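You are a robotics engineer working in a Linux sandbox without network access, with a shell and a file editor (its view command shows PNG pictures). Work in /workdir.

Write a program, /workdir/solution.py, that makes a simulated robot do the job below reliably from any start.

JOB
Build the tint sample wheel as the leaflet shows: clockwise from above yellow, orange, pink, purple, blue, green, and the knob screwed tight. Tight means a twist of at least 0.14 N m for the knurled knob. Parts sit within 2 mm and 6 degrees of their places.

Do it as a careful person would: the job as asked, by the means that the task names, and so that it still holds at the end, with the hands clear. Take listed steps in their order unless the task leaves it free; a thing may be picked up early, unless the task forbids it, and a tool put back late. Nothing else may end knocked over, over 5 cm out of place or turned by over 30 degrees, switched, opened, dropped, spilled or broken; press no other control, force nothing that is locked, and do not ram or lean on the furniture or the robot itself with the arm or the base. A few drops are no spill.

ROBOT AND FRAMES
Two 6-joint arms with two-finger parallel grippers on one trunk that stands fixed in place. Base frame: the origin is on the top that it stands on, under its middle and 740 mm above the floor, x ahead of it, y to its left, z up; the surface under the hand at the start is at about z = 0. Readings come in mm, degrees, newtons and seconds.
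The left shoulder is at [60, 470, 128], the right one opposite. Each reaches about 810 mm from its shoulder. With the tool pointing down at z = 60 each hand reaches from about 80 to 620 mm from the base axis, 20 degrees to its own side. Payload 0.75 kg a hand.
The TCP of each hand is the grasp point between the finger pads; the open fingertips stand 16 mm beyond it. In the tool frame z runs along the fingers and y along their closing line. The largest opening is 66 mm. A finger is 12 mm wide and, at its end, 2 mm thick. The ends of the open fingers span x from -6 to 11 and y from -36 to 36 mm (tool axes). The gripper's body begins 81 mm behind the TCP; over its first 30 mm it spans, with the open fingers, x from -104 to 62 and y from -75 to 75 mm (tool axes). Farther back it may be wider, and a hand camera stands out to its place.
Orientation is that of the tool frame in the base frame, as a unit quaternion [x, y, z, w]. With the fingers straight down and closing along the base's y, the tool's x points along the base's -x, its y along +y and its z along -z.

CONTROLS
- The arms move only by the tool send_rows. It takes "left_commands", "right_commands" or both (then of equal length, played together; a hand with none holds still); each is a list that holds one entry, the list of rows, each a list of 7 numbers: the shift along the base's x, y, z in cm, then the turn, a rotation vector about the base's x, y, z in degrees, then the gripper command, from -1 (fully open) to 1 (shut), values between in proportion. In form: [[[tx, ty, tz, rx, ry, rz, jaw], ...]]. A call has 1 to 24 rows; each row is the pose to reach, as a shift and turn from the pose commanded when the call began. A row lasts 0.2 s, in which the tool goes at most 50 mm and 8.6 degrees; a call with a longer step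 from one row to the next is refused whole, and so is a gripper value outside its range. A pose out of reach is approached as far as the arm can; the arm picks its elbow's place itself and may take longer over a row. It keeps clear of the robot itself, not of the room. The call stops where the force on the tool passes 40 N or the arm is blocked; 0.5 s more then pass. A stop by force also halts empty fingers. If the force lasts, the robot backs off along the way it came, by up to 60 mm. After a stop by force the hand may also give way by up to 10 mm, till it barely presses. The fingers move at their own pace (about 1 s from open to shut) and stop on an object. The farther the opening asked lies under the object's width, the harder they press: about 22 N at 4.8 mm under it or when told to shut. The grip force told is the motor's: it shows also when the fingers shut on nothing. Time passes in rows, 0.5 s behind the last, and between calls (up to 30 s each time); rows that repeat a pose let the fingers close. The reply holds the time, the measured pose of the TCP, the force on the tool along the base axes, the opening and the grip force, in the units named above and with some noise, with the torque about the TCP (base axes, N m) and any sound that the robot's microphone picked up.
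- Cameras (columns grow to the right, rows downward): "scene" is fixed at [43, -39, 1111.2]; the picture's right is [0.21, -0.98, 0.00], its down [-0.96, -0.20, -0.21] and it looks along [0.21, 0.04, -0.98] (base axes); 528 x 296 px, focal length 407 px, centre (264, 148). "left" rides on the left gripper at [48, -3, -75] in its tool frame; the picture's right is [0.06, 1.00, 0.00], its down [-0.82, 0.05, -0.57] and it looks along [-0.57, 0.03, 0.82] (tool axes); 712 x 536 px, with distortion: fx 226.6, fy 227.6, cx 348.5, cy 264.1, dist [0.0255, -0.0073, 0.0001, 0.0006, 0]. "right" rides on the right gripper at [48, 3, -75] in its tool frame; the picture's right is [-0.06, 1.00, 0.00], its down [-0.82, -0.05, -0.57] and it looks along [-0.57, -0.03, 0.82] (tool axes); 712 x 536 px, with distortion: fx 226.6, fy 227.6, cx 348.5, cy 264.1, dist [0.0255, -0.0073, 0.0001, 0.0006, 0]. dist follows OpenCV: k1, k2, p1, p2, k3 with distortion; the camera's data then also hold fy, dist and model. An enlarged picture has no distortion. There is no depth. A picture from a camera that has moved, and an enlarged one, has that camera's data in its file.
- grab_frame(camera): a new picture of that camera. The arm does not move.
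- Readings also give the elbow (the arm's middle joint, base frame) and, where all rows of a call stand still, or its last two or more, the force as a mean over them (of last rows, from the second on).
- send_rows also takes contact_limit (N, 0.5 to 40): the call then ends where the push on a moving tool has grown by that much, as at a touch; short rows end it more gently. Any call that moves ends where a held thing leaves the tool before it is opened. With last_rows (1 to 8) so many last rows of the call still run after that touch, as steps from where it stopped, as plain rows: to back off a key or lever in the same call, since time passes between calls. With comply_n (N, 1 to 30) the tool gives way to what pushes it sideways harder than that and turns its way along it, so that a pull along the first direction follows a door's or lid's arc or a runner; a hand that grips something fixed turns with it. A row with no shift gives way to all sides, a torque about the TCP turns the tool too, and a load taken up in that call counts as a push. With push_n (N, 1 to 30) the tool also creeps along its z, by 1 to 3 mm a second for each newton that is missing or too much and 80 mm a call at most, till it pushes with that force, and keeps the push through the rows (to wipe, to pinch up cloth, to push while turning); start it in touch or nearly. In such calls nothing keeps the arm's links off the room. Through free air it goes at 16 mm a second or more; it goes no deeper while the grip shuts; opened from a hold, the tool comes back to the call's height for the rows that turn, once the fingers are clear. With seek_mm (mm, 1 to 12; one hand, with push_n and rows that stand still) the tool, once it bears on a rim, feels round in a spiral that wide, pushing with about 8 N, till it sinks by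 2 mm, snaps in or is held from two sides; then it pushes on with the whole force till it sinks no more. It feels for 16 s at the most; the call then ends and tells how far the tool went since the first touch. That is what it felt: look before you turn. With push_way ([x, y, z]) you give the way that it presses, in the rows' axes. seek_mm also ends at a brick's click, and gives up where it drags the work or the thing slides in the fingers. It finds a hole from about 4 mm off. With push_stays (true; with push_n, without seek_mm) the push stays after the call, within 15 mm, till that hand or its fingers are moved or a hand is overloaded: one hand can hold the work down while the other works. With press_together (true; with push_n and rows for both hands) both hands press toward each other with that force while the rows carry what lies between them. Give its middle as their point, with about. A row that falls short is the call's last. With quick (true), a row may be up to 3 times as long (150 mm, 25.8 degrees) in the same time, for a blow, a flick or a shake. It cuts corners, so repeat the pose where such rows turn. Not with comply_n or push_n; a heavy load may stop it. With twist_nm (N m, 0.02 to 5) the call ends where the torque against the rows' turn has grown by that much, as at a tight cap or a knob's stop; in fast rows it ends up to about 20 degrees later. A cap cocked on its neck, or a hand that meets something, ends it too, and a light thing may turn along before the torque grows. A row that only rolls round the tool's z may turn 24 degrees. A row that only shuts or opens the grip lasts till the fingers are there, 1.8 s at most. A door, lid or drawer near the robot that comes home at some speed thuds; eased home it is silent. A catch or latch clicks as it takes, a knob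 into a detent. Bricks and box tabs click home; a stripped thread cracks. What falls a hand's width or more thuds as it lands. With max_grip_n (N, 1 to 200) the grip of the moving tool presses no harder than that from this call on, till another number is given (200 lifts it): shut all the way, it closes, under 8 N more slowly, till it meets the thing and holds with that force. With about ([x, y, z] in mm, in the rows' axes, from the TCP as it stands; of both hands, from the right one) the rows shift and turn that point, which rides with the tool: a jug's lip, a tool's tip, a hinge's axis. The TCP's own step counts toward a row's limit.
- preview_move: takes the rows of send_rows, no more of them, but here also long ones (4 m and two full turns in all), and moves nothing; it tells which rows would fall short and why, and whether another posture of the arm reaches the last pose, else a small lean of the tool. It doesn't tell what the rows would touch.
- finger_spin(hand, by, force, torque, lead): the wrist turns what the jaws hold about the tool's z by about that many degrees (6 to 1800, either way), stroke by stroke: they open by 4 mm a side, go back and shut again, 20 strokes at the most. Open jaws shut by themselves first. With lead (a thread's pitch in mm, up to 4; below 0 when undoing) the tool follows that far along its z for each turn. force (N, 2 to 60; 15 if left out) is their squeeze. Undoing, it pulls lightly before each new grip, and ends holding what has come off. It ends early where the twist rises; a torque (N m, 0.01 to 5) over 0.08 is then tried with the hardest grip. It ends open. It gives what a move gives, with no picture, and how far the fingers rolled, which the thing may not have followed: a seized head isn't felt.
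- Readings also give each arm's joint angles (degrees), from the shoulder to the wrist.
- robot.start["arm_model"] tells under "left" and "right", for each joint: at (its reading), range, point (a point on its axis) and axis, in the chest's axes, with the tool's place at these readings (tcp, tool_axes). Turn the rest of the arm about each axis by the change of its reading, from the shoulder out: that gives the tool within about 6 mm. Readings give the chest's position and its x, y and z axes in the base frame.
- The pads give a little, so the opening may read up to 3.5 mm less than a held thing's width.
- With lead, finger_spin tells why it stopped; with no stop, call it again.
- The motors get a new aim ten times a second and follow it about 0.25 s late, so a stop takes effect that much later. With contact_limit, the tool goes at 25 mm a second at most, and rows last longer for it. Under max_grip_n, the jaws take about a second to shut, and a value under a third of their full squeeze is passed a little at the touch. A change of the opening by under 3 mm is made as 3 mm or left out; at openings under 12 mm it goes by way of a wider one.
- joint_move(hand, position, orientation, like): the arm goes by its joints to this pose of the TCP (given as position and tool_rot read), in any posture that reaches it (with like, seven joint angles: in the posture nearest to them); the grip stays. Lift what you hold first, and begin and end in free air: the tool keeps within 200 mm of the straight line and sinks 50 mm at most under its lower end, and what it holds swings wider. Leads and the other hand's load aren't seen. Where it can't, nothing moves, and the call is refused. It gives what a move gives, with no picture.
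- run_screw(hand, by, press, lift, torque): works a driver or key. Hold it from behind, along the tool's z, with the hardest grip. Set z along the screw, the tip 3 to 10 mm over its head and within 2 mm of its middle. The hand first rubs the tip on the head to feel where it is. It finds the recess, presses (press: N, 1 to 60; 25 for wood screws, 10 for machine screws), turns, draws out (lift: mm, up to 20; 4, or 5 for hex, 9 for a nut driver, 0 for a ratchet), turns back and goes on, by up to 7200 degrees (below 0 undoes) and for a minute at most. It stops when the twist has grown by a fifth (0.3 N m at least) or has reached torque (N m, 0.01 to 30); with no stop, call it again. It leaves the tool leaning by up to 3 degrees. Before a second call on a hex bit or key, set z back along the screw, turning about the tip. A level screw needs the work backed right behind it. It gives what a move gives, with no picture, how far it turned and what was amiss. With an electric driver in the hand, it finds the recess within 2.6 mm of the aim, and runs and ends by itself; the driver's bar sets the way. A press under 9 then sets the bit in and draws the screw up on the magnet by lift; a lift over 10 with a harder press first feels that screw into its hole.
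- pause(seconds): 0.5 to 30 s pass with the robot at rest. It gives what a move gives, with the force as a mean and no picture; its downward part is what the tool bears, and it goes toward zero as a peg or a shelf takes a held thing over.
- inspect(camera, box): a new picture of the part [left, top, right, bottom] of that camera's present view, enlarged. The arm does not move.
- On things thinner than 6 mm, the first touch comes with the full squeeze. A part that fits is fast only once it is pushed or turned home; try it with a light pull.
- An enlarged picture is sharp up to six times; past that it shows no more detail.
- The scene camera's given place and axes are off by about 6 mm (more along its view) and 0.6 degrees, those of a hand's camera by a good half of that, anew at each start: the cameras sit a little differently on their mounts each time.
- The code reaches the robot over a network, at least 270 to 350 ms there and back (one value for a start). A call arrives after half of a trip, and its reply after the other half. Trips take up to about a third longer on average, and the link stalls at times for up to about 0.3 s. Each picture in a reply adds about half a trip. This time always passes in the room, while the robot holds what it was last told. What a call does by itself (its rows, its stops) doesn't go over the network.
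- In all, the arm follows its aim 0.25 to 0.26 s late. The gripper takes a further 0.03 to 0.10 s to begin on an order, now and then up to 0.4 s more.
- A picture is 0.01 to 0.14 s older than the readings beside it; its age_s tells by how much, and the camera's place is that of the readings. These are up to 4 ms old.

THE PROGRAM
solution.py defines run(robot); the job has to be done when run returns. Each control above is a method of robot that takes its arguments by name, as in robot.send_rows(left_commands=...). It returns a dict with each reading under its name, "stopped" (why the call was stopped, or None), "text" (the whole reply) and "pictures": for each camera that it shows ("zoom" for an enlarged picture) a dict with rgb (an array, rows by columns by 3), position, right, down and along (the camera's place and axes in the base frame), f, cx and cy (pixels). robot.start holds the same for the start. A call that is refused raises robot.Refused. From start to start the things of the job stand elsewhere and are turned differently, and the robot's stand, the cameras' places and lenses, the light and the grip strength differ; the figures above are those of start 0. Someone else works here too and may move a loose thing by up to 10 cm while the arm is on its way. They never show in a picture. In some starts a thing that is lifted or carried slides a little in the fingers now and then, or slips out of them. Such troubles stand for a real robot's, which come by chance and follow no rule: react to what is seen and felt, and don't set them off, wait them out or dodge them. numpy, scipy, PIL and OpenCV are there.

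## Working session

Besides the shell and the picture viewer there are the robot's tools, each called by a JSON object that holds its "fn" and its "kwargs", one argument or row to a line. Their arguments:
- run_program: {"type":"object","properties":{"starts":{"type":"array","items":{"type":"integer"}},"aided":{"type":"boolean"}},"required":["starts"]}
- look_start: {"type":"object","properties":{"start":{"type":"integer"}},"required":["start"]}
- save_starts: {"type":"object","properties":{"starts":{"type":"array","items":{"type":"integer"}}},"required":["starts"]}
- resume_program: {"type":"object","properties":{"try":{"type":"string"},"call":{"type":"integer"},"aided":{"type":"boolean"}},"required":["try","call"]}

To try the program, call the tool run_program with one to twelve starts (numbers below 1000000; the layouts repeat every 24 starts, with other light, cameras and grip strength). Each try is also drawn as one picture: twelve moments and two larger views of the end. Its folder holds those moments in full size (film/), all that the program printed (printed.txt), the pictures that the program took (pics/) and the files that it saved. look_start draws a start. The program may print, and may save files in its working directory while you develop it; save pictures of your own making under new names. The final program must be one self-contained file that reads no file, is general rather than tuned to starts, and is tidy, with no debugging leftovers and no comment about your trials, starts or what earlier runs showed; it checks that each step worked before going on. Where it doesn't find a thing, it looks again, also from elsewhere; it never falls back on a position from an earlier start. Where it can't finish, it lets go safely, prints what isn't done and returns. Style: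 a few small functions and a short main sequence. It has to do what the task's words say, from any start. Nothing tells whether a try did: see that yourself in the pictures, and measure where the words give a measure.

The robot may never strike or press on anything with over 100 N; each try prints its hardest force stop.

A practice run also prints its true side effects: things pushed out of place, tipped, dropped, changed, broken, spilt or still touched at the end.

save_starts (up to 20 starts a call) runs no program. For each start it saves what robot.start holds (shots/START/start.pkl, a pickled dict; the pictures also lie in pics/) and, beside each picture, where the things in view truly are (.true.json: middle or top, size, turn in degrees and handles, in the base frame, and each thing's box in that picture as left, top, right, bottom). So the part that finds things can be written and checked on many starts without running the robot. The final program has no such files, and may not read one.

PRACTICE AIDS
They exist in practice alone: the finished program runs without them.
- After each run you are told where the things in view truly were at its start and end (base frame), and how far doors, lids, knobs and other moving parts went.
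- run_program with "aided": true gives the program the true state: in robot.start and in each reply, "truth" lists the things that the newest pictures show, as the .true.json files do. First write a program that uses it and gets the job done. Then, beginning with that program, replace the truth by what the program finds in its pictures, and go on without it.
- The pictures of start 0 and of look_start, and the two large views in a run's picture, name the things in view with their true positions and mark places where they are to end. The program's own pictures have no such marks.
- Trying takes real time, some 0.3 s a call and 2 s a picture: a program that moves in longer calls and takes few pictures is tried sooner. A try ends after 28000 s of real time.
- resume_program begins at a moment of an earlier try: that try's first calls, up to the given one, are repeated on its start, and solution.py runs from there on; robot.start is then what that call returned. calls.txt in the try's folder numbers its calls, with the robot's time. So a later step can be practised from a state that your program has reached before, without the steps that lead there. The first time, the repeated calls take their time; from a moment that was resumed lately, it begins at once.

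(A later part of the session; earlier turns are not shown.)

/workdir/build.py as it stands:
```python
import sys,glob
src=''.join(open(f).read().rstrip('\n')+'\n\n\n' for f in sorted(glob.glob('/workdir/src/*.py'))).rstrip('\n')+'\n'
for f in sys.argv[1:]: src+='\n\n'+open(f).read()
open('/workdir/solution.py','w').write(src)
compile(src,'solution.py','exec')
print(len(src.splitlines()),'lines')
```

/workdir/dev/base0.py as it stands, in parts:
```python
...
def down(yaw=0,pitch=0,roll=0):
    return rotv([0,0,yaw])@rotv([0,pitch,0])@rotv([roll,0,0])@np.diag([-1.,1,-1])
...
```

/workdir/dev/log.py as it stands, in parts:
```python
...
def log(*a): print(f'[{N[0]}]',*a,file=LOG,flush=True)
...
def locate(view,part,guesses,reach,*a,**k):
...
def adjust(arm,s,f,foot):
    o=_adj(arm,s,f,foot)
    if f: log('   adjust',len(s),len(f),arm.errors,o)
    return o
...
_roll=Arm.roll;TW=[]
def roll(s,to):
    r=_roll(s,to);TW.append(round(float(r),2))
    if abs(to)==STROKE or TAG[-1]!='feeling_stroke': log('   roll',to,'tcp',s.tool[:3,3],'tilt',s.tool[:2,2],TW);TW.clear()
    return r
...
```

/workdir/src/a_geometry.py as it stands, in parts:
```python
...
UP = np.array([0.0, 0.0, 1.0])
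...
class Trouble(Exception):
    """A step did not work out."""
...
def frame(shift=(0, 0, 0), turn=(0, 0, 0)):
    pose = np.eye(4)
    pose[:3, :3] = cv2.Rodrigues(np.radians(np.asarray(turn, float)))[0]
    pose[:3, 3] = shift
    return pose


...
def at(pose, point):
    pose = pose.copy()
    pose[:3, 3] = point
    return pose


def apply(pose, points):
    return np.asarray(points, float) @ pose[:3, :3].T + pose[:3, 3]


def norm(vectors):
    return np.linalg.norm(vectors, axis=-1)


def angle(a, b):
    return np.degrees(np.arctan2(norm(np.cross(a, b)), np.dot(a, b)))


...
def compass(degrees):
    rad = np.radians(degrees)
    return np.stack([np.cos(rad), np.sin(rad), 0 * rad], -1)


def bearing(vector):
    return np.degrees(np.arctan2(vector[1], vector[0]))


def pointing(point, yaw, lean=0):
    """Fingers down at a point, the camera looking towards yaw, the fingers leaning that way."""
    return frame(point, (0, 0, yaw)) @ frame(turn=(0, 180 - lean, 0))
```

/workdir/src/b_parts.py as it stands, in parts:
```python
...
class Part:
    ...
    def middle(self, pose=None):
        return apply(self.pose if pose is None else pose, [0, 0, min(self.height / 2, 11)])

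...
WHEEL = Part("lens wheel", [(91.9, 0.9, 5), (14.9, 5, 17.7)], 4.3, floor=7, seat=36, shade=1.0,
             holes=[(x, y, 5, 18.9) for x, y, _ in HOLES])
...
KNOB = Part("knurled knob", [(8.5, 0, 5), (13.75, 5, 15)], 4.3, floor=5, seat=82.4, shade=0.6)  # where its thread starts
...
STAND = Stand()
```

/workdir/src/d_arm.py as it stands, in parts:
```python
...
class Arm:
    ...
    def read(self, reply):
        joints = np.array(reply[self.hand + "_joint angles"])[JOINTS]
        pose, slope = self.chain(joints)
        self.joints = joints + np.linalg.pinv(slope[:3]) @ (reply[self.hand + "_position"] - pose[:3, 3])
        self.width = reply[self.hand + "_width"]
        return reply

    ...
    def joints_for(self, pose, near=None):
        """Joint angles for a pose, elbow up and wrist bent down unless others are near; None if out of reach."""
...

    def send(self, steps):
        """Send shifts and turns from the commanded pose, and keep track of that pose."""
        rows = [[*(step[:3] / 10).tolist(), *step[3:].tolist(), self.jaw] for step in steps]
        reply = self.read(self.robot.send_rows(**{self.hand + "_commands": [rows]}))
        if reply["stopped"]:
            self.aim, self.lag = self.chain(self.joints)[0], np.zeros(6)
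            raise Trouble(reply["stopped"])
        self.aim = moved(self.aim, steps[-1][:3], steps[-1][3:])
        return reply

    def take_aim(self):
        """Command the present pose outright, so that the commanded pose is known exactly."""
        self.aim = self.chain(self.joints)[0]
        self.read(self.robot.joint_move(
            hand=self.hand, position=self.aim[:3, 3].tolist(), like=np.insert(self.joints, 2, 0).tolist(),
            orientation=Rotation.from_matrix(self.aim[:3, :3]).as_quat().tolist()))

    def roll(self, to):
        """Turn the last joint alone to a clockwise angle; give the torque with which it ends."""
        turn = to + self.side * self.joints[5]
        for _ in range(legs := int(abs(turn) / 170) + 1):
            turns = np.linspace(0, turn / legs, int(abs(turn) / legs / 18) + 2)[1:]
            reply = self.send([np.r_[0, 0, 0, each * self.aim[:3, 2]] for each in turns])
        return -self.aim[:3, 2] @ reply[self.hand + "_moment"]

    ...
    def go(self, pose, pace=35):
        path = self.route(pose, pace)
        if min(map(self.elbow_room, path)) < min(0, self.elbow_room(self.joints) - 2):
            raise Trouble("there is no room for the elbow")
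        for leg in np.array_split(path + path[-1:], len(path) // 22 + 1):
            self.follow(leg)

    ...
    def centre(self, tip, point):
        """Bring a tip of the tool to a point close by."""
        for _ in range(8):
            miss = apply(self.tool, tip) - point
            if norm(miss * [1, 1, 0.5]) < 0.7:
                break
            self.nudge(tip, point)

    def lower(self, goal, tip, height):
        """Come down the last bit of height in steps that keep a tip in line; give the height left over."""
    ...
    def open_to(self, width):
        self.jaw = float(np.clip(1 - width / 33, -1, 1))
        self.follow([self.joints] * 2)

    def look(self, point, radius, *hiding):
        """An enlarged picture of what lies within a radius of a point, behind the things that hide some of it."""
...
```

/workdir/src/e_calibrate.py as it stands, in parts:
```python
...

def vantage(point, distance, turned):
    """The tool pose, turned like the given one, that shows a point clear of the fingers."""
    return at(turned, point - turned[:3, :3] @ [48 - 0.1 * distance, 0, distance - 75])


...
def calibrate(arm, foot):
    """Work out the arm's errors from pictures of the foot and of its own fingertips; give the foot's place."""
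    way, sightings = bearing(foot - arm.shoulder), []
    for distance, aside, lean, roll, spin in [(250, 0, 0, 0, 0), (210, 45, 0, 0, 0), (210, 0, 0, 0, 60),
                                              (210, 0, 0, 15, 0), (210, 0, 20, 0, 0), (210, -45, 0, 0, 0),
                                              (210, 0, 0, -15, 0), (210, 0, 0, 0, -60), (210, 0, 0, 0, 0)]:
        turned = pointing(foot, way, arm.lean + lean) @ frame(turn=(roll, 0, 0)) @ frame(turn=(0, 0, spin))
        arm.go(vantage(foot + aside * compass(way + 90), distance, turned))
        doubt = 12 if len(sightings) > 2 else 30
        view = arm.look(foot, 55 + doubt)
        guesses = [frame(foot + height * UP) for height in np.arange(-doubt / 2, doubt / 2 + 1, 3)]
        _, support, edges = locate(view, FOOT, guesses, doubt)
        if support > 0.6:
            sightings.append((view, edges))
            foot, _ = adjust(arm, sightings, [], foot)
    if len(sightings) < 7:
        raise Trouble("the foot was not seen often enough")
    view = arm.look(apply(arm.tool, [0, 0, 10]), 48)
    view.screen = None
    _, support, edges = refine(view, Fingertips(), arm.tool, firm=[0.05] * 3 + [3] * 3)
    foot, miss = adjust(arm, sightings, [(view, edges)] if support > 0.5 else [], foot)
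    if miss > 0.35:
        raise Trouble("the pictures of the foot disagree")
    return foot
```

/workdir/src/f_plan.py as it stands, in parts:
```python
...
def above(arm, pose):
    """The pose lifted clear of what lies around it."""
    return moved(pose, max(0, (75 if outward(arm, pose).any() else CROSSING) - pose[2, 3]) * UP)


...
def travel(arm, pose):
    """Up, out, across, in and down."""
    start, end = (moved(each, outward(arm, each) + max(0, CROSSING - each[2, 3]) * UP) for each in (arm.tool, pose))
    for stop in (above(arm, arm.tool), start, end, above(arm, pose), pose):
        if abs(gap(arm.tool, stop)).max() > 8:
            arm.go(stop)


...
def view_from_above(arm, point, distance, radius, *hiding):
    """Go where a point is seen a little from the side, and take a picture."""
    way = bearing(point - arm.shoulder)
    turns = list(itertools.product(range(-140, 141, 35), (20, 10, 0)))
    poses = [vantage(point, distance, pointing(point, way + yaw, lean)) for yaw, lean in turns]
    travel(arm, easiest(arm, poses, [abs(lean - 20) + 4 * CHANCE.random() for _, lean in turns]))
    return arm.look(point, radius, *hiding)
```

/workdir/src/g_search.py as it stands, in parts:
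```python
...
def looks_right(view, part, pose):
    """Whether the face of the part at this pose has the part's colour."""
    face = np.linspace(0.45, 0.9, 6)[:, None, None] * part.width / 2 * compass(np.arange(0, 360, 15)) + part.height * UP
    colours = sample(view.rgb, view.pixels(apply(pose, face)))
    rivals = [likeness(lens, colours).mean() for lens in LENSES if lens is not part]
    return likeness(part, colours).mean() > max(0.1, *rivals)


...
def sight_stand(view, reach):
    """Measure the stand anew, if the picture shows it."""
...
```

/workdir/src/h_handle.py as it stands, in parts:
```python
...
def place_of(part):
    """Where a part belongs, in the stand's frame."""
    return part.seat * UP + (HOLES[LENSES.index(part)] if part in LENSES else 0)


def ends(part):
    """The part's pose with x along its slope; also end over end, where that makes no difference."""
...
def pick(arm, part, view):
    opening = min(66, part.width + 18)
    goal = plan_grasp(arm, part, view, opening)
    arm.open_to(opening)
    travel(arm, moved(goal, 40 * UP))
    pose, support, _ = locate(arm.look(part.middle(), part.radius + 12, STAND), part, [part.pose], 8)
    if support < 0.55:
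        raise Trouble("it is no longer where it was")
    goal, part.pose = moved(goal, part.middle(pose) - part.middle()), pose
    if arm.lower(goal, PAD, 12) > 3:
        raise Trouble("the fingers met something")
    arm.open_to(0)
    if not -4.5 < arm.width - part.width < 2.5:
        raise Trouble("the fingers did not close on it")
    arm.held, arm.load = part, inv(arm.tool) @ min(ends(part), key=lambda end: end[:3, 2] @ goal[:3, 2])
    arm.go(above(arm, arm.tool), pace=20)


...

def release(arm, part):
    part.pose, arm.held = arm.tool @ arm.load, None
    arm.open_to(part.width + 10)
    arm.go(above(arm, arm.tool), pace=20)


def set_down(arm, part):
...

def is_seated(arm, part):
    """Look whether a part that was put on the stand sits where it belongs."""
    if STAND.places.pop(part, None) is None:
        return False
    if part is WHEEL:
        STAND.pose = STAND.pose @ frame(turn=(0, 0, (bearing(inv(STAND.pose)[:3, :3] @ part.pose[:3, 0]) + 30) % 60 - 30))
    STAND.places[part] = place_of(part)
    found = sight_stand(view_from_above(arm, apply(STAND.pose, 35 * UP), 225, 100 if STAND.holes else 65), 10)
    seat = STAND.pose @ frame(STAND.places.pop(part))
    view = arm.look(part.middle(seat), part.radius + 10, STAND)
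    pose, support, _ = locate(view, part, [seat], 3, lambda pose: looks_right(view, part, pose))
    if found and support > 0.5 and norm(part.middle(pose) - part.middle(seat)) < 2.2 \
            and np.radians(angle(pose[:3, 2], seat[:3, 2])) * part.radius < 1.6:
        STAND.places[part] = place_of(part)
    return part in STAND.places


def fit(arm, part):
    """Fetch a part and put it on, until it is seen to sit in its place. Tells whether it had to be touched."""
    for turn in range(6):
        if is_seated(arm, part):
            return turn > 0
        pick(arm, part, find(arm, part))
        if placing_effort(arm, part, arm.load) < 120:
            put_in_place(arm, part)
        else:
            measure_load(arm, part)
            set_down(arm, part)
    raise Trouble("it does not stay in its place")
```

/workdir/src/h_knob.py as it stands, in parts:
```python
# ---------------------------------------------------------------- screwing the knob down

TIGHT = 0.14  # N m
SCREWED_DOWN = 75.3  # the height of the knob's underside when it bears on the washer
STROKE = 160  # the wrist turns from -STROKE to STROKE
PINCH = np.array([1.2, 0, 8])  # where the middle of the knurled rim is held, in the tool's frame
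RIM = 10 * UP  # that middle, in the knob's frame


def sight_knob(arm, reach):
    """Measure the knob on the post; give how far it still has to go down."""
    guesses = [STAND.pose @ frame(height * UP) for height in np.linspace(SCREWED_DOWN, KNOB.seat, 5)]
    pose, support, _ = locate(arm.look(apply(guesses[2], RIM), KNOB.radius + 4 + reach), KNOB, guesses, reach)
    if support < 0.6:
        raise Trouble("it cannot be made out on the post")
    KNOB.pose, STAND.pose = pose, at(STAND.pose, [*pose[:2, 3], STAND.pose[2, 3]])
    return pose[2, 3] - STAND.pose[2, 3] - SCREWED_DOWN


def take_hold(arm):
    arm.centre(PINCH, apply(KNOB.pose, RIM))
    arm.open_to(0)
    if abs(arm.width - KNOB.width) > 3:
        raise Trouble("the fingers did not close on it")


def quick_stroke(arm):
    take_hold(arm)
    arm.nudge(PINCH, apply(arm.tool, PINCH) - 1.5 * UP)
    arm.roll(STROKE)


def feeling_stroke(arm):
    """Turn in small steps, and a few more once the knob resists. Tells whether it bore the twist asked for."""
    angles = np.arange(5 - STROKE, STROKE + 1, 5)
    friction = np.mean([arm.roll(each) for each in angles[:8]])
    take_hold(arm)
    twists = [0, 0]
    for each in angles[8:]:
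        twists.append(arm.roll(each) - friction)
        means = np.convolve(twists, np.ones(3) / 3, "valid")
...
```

```bash
cd /workdir; python3 - <<'EOF'
import re
def sub(f,a,b):
    s=open(f).read(); assert s.count(a)==1,(f,a,s.count(a)); open(f,'w').write(s.replace(a,b))
# calibration
sub('src/e_calibrate.py','''    way, sightings = bearing(foot - arm.shoulder), []
    for distance, aside, lean, roll, spin in [(250, 0, 0, 0, 0), (210, 45, 0, 0, 0), (210, 0, 0, 0, 60),
                                              (210, 0, 0, 15, 0), (210, 0, 20, 0, 0), (210, -45, 0, 0, 0),
                                              (210, 0, 0, -15, 0), (210, 0, 0, 0, -60), (210, 0, 0, 0, 0)]:
        turned = pointing(foot, way, arm.lean + lean) @ frame(turn=(roll, 0, 0)) @ frame(turn=(0, 0, spin))
        arm.go(vantage(foot + aside * compass(way + 90), distance, turned))
        doubt = 12 if len(sightings) > 2 else 30
''','''    way, sightings = bearing(foot - arm.shoulder), []
    for tried, (distance, aside, lean, roll, spin) in enumerate(SURVEY):
        turned = frame(turn=(roll, 0, 0)) @ frame(turn=(0, 0, spin))
        poses = [vantage(foot + aside * compass(way + 90), distance, pointing(foot, way, lean + more) @ turned)
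                 for more in range(0, 31, 5)]
        arm.go(next((pose for pose in poses if arm.reaches(pose)), poses[-1]))
        doubt = 12 if len(sightings) > 2 else 40
''')
sub('src/e_calibrate.py','''            foot, _ = adjust(arm, sightings, [], foot)
    if len(sightings) < 7:
        raise Trouble("the foot was not seen often enough")
''','''            foot, _ = adjust(arm, sightings, [], foot)
        elif tried - len(sightings) >= 2:
            raise Trouble("the foot was not seen often enough")
''')
sub('src/e_calibrate.py','''def vantage(''','''SURVEY = [(250, 0, 0, 0, 0), (210, 45, 0, 0, 0), (210, 0, 0, 0, 60), (210, 0, 0, 15, 0), (210, 0, 20, 0, 0),
          (210, -45, 0, 0, 0), (210, 0, 0, -15, 0), (210, 0, 0, 0, -60), (210, 0, 0, 0, 0)]  # see calibrate


def vantage(''')
sub('src/e_calibrate.py','pointing(foot, way, lean + more)','pointing(foot, way, arm.lean + lean + more)')
sub('src/d_arm.py','''    def send(self''','''    def reaches(self, pose):
        joints = self.joints_for(pose)
        return joints is not None and joints[2] > 25

    def send(self''')
# pick
sub('src/h_handle.py','''    pose, support, _ = locate(arm.look(part.middle(), part.radius + 12, STAND), part, [part.pose], 8)
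    if support < 0.55:
''','''    view = arm.look(part.middle(), part.radius + 12, STAND)
    pose, support, _ = locate(view, part, [part.pose], 8, lambda pose: looks_right(view, part, pose))
    if support < 0.55 or angle(pose[:3, 2], part.pose[:3, 2]) > 10:
''')
sub('src/h_handle.py','''        if is_seated(arm, part):
''','''        if is_seated(arm, part):
''')
# seated
s=open('src/h_handle.py').read()
a=s.index('def is_seated'); b=s.index('def fit(')
s=s[:a]+'''def is_seated(arm, part):
    """Look, twice if in doubt, whether a part that was put on the stand sits where it belongs."""
    for _ in range(2 if part in STAND.places else 0):
        STAND.places[part] = place_of(part)
        found = sight_stand(view_from_above(arm, apply(STAND.pose, 35 * UP), 225, 100 if STAND.holes else 65), 10)
        seat = STAND.pose @ frame(STAND.places.pop(part))
        view = arm.look(part.middle(seat), part.radius + 10, STAND)
        pose, support, _ = locate(view, part, [seat], 3, lambda pose: looks_right(view, part, pose))
        if found and support > 0.5 and norm(part.middle(pose) - part.middle(seat)) < 2.2 \\
                and np.radians(angle(pose[:3, 2], seat[:3, 2])) * part.radius < 1.6:
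            STAND.places[part] = place_of(part)
            return True
    return False


'''+s[b:]
open('src/h_handle.py','w').write(s)
sub('src/h_handle.py','''    release(arm, part)
    STAND.places[part] = place_of(part)
''','''    release(arm, part)
    STAND.places[part] = place_of(part)
    if part is WHEEL:
        turn = bearing((inv(STAND.pose) @ part.pose)[:3, 0])
        STAND.pose = STAND.pose @ frame(turn=(0, 0, (turn + 30) % 60 - 30))
''')
# arm
sub('src/d_arm.py','''    def roll(self, to):
        """Turn the last joint alone to a clockwise angle; give the torque with which it ends."""
        turn = to + self.side * self.joints[5]
        for _ in range(legs := int(abs(turn) / 170) + 1):
            turns = np.linspace(0, turn / legs, int(abs(turn) / legs / 18) + 2)[1:]
            reply = self.send([np.r_[0, 0, 0, each * self.aim[:3, 2]] for each in turns])
''','''    def roll(self, to, sink=0):
        """Turn the last joint to a clockwise angle, sinking meanwhile; give the torque with which it ends."""
        turn = to + self.side * self.joints[5]
        legs = int(abs(turn) / 170) + 1
        shares = np.linspace(0, 1 / legs, int(abs(turn) / legs / 18) + 2)[1:]
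        for _ in range(legs):
            reply = self.send(np.outer(shares, np.r_[-sink * UP, turn * self.aim[:3, 2]]))
''')
sub('src/d_arm.py','''        for _ in range(8):
            miss = apply(self.tool, tip) - point
            if norm(miss * [1, 1, 0.5]) < 0.7:
''','''        for tried in range(14):
            miss = apply(self.tool, tip) - point
            if norm(miss * [1, 1, 0.3]) < 0.5 + 0.04 * tried:
''')
open('src/h_knob.py','w').write('''# ---------------------------------------------------------------- screwing the knob down

TIGHT = 0.14  # N m
PITCH = 1.25
SCREWED_DOWN = 74.6  # the height of the knob's underside when it bears on the washer
STROKE = 160  # the wrist turns from -STROKE to STROKE
PINCH = 8 * UP  # where the middle of the knurled rim is held, in the tool's frame
RIM = 10 * UP  # that middle, in the knob's frame


def sight_knob(arm, reach):
    """Measure the knob on the post; give how far it still has to go down."""
    guesses = [frame([*STAND.pose[:2, 3], height]) for height in np.linspace(SCREWED_DOWN, KNOB.seat, 5)]
    pose, support, _ = locate(arm.look(apply(guesses[2], RIM), KNOB.radius + 4 + reach), KNOB, guesses, reach)
    if support < 0.6:
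        raise Trouble("it cannot be made out on the post")
    KNOB.pose, STAND.pose = pose, at(STAND.pose, [*pose[:2, 3], STAND.pose[2, 3]])
    return pose[2, 3] - SCREWED_DOWN


def take_hold(arm):
    arm.centre(PINCH, apply(KNOB.pose, RIM))
    arm.open_to(0)
    if abs(arm.width - KNOB.width) > 3:
        raise Trouble("the fingers did not close on it")


def quick_stroke(arm):
    take_hold(arm)
    arm.roll(STROKE, sink=PITCH)


def feeling_stroke(arm):
    """Turn in small steps till the knob resists firmly or the fingers slip; give the twist that it bore."""
    angles = np.arange(5 - STROKE, STROKE + 1, 5)
    friction = np.mean([arm.roll(each) for each in angles[:8]])
    take_hold(arm)
    twists = [0, 0]
    for each in angles[8:]:
        twists.append(arm.roll(each, sink=PITCH * 5 / 360) - friction)
        means = np.convolve(twists, np.ones(3) / 3, "valid")
        if means[-1] > 1.7 * TIGHT or (means[:-6] > 0.75 * TIGHT).any():
            break
    return means.max()


def screw_down(arm, knob):
    """Screw the knob down stroke by stroke, until it is felt to be tight and seen to be down."""
    STAND.places.pop(knob, None)
    upright = pointing((0, 0, 0), bearing(STAND.pose[:3, 3] - arm.shoulder))
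    travel(arm, at(upright, apply(STAND.pose, 145 * UP)))
    arm.open_to(52)
    arm.take_aim()
    sight_knob(arm, 16)
    arm.lower(at(upright, apply(knob.pose, RIM) - apply(upright, PINCH)), PINCH, 14)
    twists = []
    for _ in range(16):
        arm.open_to(52)
        arm.roll(-STROKE)
        to_go = sight_knob(arm, 7)
        if to_go < 1.3 and sum(twist for twist in twists if twist > TIGHT) > 1.5 * TIGHT:  # once amply, or twice
            STAND.places[knob] = SCREWED_DOWN * UP
            return arm.go(above(arm, arm.tool), pace=20)
        if to_go > 2:
            quick_stroke(arm)
        else:
            twists.append(feeling_stroke(arm))
    raise Trouble("it does not get tight")
''')
sub('dev/log.py','''def roll(s,to):
    r=_roll(s,to);''','''def roll(s,to,**k):
    r=_roll(s,to,**k);''')
EOF
python3 build.py dev/log.py
```

```text
1202 lines
```

{"fn": "run_program", "kwargs": {
  "starts": [3,7,8,9,10,11]
}}

```text
start 3: the program ran to its end; ended at 1118 s after 558 calls; force stops 0; side effects: none; picture: runs/025_start3/film.png
truly, at the start (base frame, mm): spacer sleeve middle [125.0, 107.0, 11.0], turned 23.0 degrees; lens wheel middle [312.0, 198.0, 27.0], turned -103.0 degrees; yellow sample lens middle [280.0, -339.0, 21.0], turned -36.0 degrees; orange sample lens middle [201.0, -433.0, 21.0], turned 158.0 degrees; pink sample lens middle [289.0, -403.0, 21.0], turned -90.0 degrees; purple sample lens middle [187.0, -341.0, 21.0], turned -44.0 degrees; blue sample lens middle [266.0, -192.0, 17.0], turned 29.0 degrees; green sample lens middle [128.0, -264.0, 9.0], turned 139.0 degrees; keeper disc middle [401.0, -209.0, 20.0], turned -33.0 degrees; nylon washer middle [379.0, -350.0, 22.0], turned -90.0 degrees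; knurled knob middle [383.0, -465.0, 14.0], turned -2.0 degrees; right tint wheel parts board middle [309.0, -325.0, 12.0], turned -90.0 degrees; left tint wheel parts board middle [290.0, 185.0, 12.0], turned -103.0 degrees; red tape gun middle [223.0, 829.0, 29.0], turned 10.0 degrees
truly, at the end (base frame, mm): lens wheel middle [309.0, -45.0, 45.0], turned -151.0 degrees; yellow sample lens middle [372.0, -46.0, 45.0], turned -53.0 degrees; orange sample lens middle [340.0, -101.0, 45.0], turned -134.0 degrees; pink sample lens middle [276.0, -100.0, 44.0], turned -98.0 degrees; purple sample lens middle [245.0, -43.0, 45.0], turned -18.0 degrees; blue sample lens middle [278.0, 12.0, 45.0], turned 6.0 degrees; green sample lens middle [343.0, 10.0, 45.0], turned 70.0 degrees; keeper disc middle [309.0, -45.0, 62.0], turned -53.0 degrees; nylon washer middle [309.0, -45.0, 72.0], turned -114.0 degrees; knurled knob middle [383.0, -465.0, 14.0], turned -2.0 degrees; right tint wheel parts board middle [308.0, -326.0, 12.0], turned -90.0 degrees; left tint wheel parts board middle [290.0, 185.0, 12.0], turned -103.0 degrees; wheel foot middle [309.0, -45.0, 45.0], turned -90.0 degrees
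knurled knob: it is no longer where it was
knurled knob: it is no longer where it was
knurled knob: it is no longer where it was
knurled knob: it is no longer where it was
knurled knob: it is no longer where it was
knurled knob: it is no longer where it was
knurled knob: it is no longer where it was
knurled knob: it is no longer where it was
Stopped: the knurled knob could not be fitted. Not fitted: knurled knob.
calls 558 cpu 120

start 7: the program ran to its end; ended at 1222 s after 596 calls; force stops 0; side effects: none; picture: runs/025_start7/film.png
truly, at the start (base frame, mm): spacer sleeve middle [152.0, 168.0, 12.0], turned 89.0 degrees; lens wheel middle [316.0, 372.0, 21.0], turned 56.0 degrees; yellow sample lens middle [295.0, -394.0, 21.0], turned -71.0 degrees; orange sample lens middle [118.0, -250.0, 9.0], turned 127.0 degrees; pink sample lens middle [439.0, -431.0, 15.0], turned -172.0 degrees; purple sample lens middle [158.0, -358.0, 9.0], turned 164.0 degrees; blue sample lens middle [290.0, -232.0, 21.0], turned -89.0 degrees; green sample lens middle [222.0, -228.0, 21.0], turned 114.0 degrees; keeper disc middle [393.0, -190.0, 20.0], turned 139.0 degrees; nylon washer middle [382.0, -334.0, 22.0], turned -89.0 degrees; knurled knob middle [421.0, -308.0, 20.0], turned -13.0 degrees; right tint wheel parts board middle [311.0, -310.0, 12.0], turned -89.0 degrees; left tint wheel parts board middle [304.0, 254.0, 12.0], turned -88.0 degrees; wheel foot middle [309.0, -45.0, 45.0], turned -90.0 degrees
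truly, at the end (base frame, mm): lens wheel middle [309.0, -45.0, 45.0], turned 60.0 degrees; yellow sample lens middle [365.0, -76.0, 44.0], turned -106.0 degrees; orange sample lens middle [310.0, -109.0, 44.0], turned 35.0 degrees; pink sample lens middle [254.0, -77.0, 44.0], turned -79.0 degrees; purple sample lens middle [158.0, -358.0, 9.0], turned 164.0 degrees; blue sample lens middle [290.0, -232.0, 21.0], turned -89.0 degrees; green sample lens middle [222.0, -228.0, 21.0], turned 113.0 degrees; keeper disc middle [393.0, -190.0, 20.0], turned 139.0 degrees; nylon washer middle [381.0, -334.0, 22.0], turned -89.0 degrees; knurled knob middle [421.0, -308.0, 20.0], turned -13.0 degrees; right tint wheel parts board middle [311.0, -310.0, 12.0], turned -89.0 degrees; left tint wheel parts board middle [304.0, 254.0, 12.0], turned -88.0 degrees; wheel foot middle [309.0, -45.0, 45.0], turned -90.0 degrees
spacer sleeve: it is no longer where it was
yellow lens: it is no longer where it was
purple lens: the fingers met something
purple lens: the fingers met something
purple lens: the fingers met something
purple lens: the fingers met something
purple lens: it was not found
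purple lens: the fingers met something
purple lens: it was not found
purple lens: the fingers met something
Stopped: the purple lens could not be fitted. Not fitted: purple lens, blue lens, green lens, keeper disc, nylon washer, knurled knob.
calls 596 cpu 94

start 8: the program ran to its end; ended at 1270 s after 776 calls; force stops 0; side effects: none; picture: runs/025_start8/film.png
truly, at the start (base frame, mm): spacer sleeve middle [248.0, 264.0, 23.0], turned 53.0 degrees; lens wheel middle [381.0, 280.0, 27.0], turned -101.0 degrees; yellow sample lens middle [299.0, -316.0, 21.0], turned 12.0 degrees; orange sample lens middle [267.0, -247.0, 21.0], turned -90.0 degrees; pink sample lens middle [378.0, -343.0, 21.0], turned 79.0 degrees; purple sample lens middle [186.0, -279.0, 9.0], turned 108.0 degrees; blue sample lens middle [346.0, -192.0, 17.0], turned 178.0 degrees; green sample lens middle [170.0, -349.0, 9.0], turned -32.0 degrees; keeper disc middle [429.0, -257.0, 20.0], turned -90.0 degrees; nylon washer middle [429.0, -350.0, 22.0], turned -90.0 degrees; knurled knob middle [475.0, -426.0, 20.0], turned -167.0 degrees; wheel foot middle [359.0, -45.0, 45.0], turned -90.0 degrees; right tint wheel parts board middle [359.0, -325.0, 12.0], turned -90.0 degrees; left tint wheel parts board middle [360.0, 266.0, 12.0], turned -101.0 degrees; tint wheel leaflet middle [628.0, -61.0, 133.0], turned -91.0 degrees
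truly, at the end (base frame, mm): spacer sleeve middle [357.0, -49.0, 25.0], turned -1.0 degrees; lens wheel middle [357.0, -49.0, 45.0], turned -120.0 degrees; yellow sample lens middle [412.0, -81.0, 45.0], turned -18.0 degrees; orange sample lens middle [356.0, -113.0, 45.0], turned -80.0 degrees; pink sample lens middle [301.0, -80.0, 45.0], turned 84.0 degrees; purple sample lens middle [302.0, -16.0, 45.0], turned 36.0 degrees; blue sample lens middle [357.0, 15.0, 45.0], turned 126.0 degrees; green sample lens middle [412.0, -17.0, 45.0], turned 45.0 degrees; keeper disc middle [357.0, -49.0, 62.0], turned -74.0 degrees; nylon washer middle [358.0, -49.0, 72.0], turned -116.0 degrees; knurled knob middle [357.0, -49.0, 83.0], turned -159.0 degrees; right tint wheel parts board middle [358.0, -325.0, 12.0], turned -90.0 degrees; left tint wheel parts board middle [357.0, 268.0, 12.0], turned -101.0 degrees
lens wheel: stopped in row 7 (left hand): the held thing left the tool; the commanded pose is now the measured one
green lens: the fingers met something
green lens: the fingers met something
green lens: the fingers met something
nylon washer: it is no longer where it was
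calls 776 cpu 78

start 9: the program ran to its end; ended at 1136 s after 691 calls; force stops 0; side effects: none; picture: runs/025_start9/film.png
truly, at the start (base frame, mm): spacer sleeve middle [244.0, 159.0, 23.0], turned 47.0 degrees; lens wheel middle [409.0, 333.0, 23.0], turned 141.0 degrees; yellow sample lens middle [330.0, -320.0, 21.0], turned -85.0 degrees; orange sample lens middle [244.0, -296.0, 21.0], turned -179.0 degrees; pink sample lens middle [371.0, -401.0, 21.0], turned -173.0 degrees; purple sample lens middle [233.0, -446.0, 16.0], turned -97.0 degrees; blue sample lens middle [323.0, -243.0, 21.0], turned -85.0 degrees; green sample lens middle [168.0, -287.0, 9.0], turned -148.0 degrees; keeper disc middle [413.0, -244.0, 20.0], turned -85.0 degrees; nylon washer middle [422.0, -337.0, 22.0], turned -85.0 degrees; knurled knob middle [482.0, -403.0, 20.0], turned -70.0 degrees; right tint wheel parts board middle [350.0, -318.0, 12.0], turned -85.0 degrees; left tint wheel parts board middle [351.0, 225.0, 12.0], turned -76.0 degrees; wheel foot middle [359.0, -45.0, 45.0], turned -90.0 degrees
truly, at the end (base frame, mm): lens wheel middle [361.0, -51.0, 45.0], turned 115.0 degrees; yellow sample lens middle [413.0, -88.0, 45.0], turned -116.0 degrees; orange sample lens middle [354.0, -115.0, 45.0], turned 144.0 degrees; pink sample lens middle [303.0, -77.0, 45.0], turned 150.0 degrees; purple sample lens middle [308.0, -14.0, 45.0], turned -134.0 degrees; blue sample lens middle [367.0, 12.0, 45.0], turned -101.0 degrees; green sample lens middle [419.0, -25.0, 45.0], turned -77.0 degrees; keeper disc middle [361.0, -51.0, 62.0], turned -84.0 degrees; nylon washer middle [361.0, -50.0, 72.0], turned -133.0 degrees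; knurled knob middle [361.0, -51.0, 83.0], turned -80.0 degrees; right tint wheel parts board middle [348.0, -319.0, 12.0], turned -84.0 degrees; left tint wheel parts board middle [351.0, 225.0, 12.0], turned -76.0 degrees
calls 691 cpu 67

start 10: the program ran to its end; ended at 1169 s after 710 calls; force stops 0; side effects: none; picture: runs/025_start10/film.png
truly, at the start (base frame, mm): spacer sleeve middle [242.0, 261.0, 23.0], turned -76.0 degrees; lens wheel middle [408.0, 169.0, 23.0], turned 99.0 degrees; yellow sample lens middle [339.0, -325.0, 21.0], turned -90.0 degrees; orange sample lens middle [201.0, -205.0, 9.0], turned 102.0 degrees; pink sample lens middle [346.0, -448.0, 21.0], turned 87.0 degrees; purple sample lens middle [185.0, -315.0, 9.0], turned -126.0 degrees; blue sample lens middle [305.0, -220.0, 21.0], turned 176.0 degrees; green sample lens middle [278.0, -431.0, 21.0], turned 140.0 degrees; keeper disc middle [429.0, -257.0, 20.0], turned -90.0 degrees; nylon washer middle [429.0, -350.0, 22.0], turned -90.0 degrees; knurled knob middle [368.0, -395.0, 20.0], turned -115.0 degrees; left tint wheel parts board middle [358.0, 246.0, 12.0], turned -84.0 degrees; right tint wheel parts board middle [359.0, -325.0, 12.0], turned -90.0 degrees; red tape gun middle [273.0, 829.0, 29.0], turned 10.0 degrees; wheel foot middle [359.0, -45.0, 45.0], turned -90.0 degrees
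truly, at the end (base frame, mm): lens wheel middle [361.0, -45.0, 45.0], turned 60.0 degrees; yellow sample lens middle [417.0, -76.0, 45.0], turned -89.0 degrees; orange sample lens middle [362.0, -109.0, 45.0], turned 142.0 degrees; pink sample lens middle [306.0, -77.0, 45.0], turned 141.0 degrees; purple sample lens middle [306.0, -14.0, 45.0], turned -68.0 degrees; green sample lens middle [416.0, -13.0, 45.0], turned -171.0 degrees; keeper disc middle [361.0, -45.0, 62.0], turned -63.0 degrees; nylon washer middle [361.0, -45.0, 72.0], turned -138.0 degrees; knurled knob middle [362.0, -45.0, 83.0], turned -71.0 degrees; right tint wheel parts board middle [359.0, -325.0, 12.0], turned -90.0 degrees; left tint wheel parts board middle [358.0, 246.0, 12.0], turned -84.0 degrees
spacer sleeve: it is no longer where it was
calls 710 cpu 70

start 11: the program ran to its end; ended at 1199 s after 708 calls; force stops 0; side effects: none; picture: runs/025_start11/film.png
truly, at the start (base frame, mm): spacer sleeve middle [185.0, 193.0, 16.0], turned -80.0 degrees; lens wheel middle [339.0, 251.0, 27.0], turned -85.0 degrees; yellow sample lens middle [442.0, -353.0, 17.0], turned 175.0 degrees; orange sample lens middle [151.0, -332.0, 9.0], turned 29.0 degrees; pink sample lens middle [326.0, -437.0, 21.0], turned 176.0 degrees; purple sample lens middle [231.0, -459.0, 16.0], turned -132.0 degrees; blue sample lens middle [276.0, -360.0, 21.0], turned -57.0 degrees; green sample lens middle [196.0, -215.0, 21.0], turned 77.0 degrees; keeper disc middle [379.0, -257.0, 20.0], turned -90.0 degrees; nylon washer middle [379.0, -350.0, 22.0], turned -90.0 degrees; knurled knob middle [428.0, -443.0, 20.0], turned 176.0 degrees; left tint wheel parts board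 middle [322.0, 232.0, 12.0], turned -85.0 degrees; right tint wheel parts board middle [309.0, -325.0, 12.0], turned -90.0 degrees; wheel foot middle [309.0, -45.0, 45.0], turned -90.0 degrees; red tape gun middle [223.0, 829.0, 29.0], turned 10.0 degrees
truly, at the end (base frame, mm): lens wheel middle [310.0, -49.0, 45.0], turned -111.0 degrees; yellow sample lens middle [370.0, -73.0, 45.0], turned -178.0 degrees; orange sample lens middle [320.0, -113.0, 45.0], turned -5.0 degrees; pink sample lens middle [260.0, -89.0, 45.0], turned 141.0 degrees; purple sample lens middle [250.0, -26.0, 45.0], turned 30.0 degrees; blue sample lens middle [301.0, 14.0, 45.0], turned -94.0 degrees; green sample lens middle [360.0, -10.0, 45.0], turned 69.0 degrees; keeper disc middle [310.0, -50.0, 62.0], turned -117.0 degrees; nylon washer middle [310.0, -49.0, 72.0], turned -118.0 degrees; knurled knob middle [310.0, -49.0, 83.0], turned -175.0 degrees; right tint wheel parts board middle [308.0, -325.0, 12.0], turned -90.0 degrees; left tint wheel parts board middle [321.0, 233.0, 12.0], turned -85.0 degrees
calls 708 cpu 73
```

```bash
cd /workdir; sed -n '/> fit right knurled/,$p' runs/025_start3/log.txt | grep -E 'locate knu|plan_grasp <|!' | cut -c1-200; cd runs/025_start3; ls v4[5-9]* v5* | tr '\n' ' '
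```

```text
[407]    locate knurled knob sup 0.40 n 55 <[156.4  124.67  15.17] z[-0.96  0.24  0.17]> 
[418]    locate knurled knob sup 0.00 n 0 None 
[421]    locate knurled knob sup 0.89 n 103 <[ 375.48 -466.98   14.23] z[-0.08 -1.    0.02]> 
[421] < plan_grasp <[ 374.88 -474.76   25.37] z[-0.   -0.02 -1.  ]>
[427]    locate knurled knob sup 0.00 n 0 None 
[427] ! pick Trouble('it is no longer where it was')
[427] ! fit Trouble('it is no longer where it was')
[434]    locate knurled knob sup 0.89 n 63 <[ 375.98 -466.59   12.94] z[-0.07 -1.   -0.  ]> 
[434] < plan_grasp <[ 375.44 -474.59   23.93] z[ 0.  0. -1.]>
[440]    locate knurled knob sup 0.00 n 0 None 
[440] ! pick Trouble('it is no longer where it was')
[440] ! fit Trouble('it is no longer where it was')
[446]    locate knurled knob sup 0.86 n 61 <[ 376.01 -466.54   12.97] z[-0.07 -1.   -0.  ]> 
[446] < plan_grasp <[ 375.47 -474.54   23.97] z[ 0.  0. -1.]>
[452]    locate knurled knob sup 0.00 n 0 None 
[452] ! pick Trouble('it is no longer where it was')
[452] ! fit Trouble('it is no longer where it was')
[458]    locate knurled knob sup 0.81 n 94 <[ 374.99 -467.14   15.45] z[-0.09 -1.    0.04]> 
[458] < plan_grasp <[ 374.32 -474.64   26.78] z[-0.   -0.04 -1.  ]>
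[464]    locate knurled knob sup 0.00 n 0 None 
[464] ! pick Trouble('it is no longer where it was')
[464] ! fit Trouble('it is no longer where it was')
[473]    locate knurled knob sup 0.11 n 13 <[158.35  91.53  12.92] z[-1.   -0.08 -0.05]> 
[484]    locate knurled knob sup 0.56 n 71 <[305.89  45.11  33.34] z[-0.23 -0.97 -0.02]> 
[488]    locate knurled knob sup 0.26 n 29 <[302.72  38.92  39.7 ] z[ 0.23  0.96 -0.16]> 
[499]    locate knurled knob sup 0.62 n 86 <[313.89  60.05  94.08] z[-0.23 -0.96  0.18]> 
[499] < plan_grasp <[309.73  42.47 105.88] z[ 0.08  0.32 -0.94]>
[502]    locate knurled knob sup 0.00 n 0 None 
[502] ! pick Trouble('it is no longer where it was')
[502] ! fit Trouble('it is no longer where it was')
[508]    locate knurled knob sup 0.00 n 0 None 
[510]    locate knurled knob sup 0.00 n 0 None 
[513]    locate knurled knob sup 0.91 n 106 <[ 375.33 -466.76   14.07] z[-0.07 -1.    0.01]> 
[513] < plan_grasp <[ 374.75 -474.58   25.18] z[-0.   -0.01 -1.  ]>
[519]    locate knurled knob sup 0.00 n 0 None 
[519] ! pick Trouble('it is no longer where it was')
[519] ! fit Trouble('it is no longer where it was')
[527]    locate knurled knob sup 0.37 n 42 <[289.52  15.11  67.26] z[ 0.99  0.08 -0.09]> 
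[537]    locate knurled knob sup 0.60 n 83 <[317.33  57.11  89.07] z[-0.23 -0.96  0.17]> 
[537] < plan_grasp <[313.15  39.37 100.63] z[ 0.08  0.34 -0.94]>
[540]    locate knurled knob sup 0.00 n 0 None 
[540] ! pick Trouble('it is no longer where it was')
[540] ! fit Trouble('it is no longer where it was')
[546]    locate knurled knob sup 0.48 n 10 <[294.13  42.96  14.07] z[ 0.16 -0.98  0.14]> 
[548]    locate knurled knob sup 0.00 n 0 None 
[551]    locate knurled knob sup 0.90 n 104 <[ 375.61 -466.75   13.85] z[-0.07 -1.    0.01]> 
[551] < plan_grasp <[ 375.04 -474.64   24.92] z[-0.   -0.01 -1.  ]>
[557]    locate knurled knob sup 0.00 n 0 None 
[557] ! pick Trouble('it is no longer where it was')
[557] ! fit Trouble('it is no longer where it was')
v452_pick.jpg v455_find_stand.jpg v458_find.jpg v464_pick.jpg v470_find_stand.jpg v473_find.jpg v484_find.jpg v488_find.jpg v499_find.jpg v502_pick.jpg v506_find_stand.jpg v508_find.jpg v510_find.jpg v513_find.jpg v519_pick.jpg v525_find_stand.jpg v527_find.jpg v537_find.jpg v540_pick.jpg v544_find_stand.jpg v546_find.jpg v548_find.jpg v551_find.jpg v557_pick.jpg 
```

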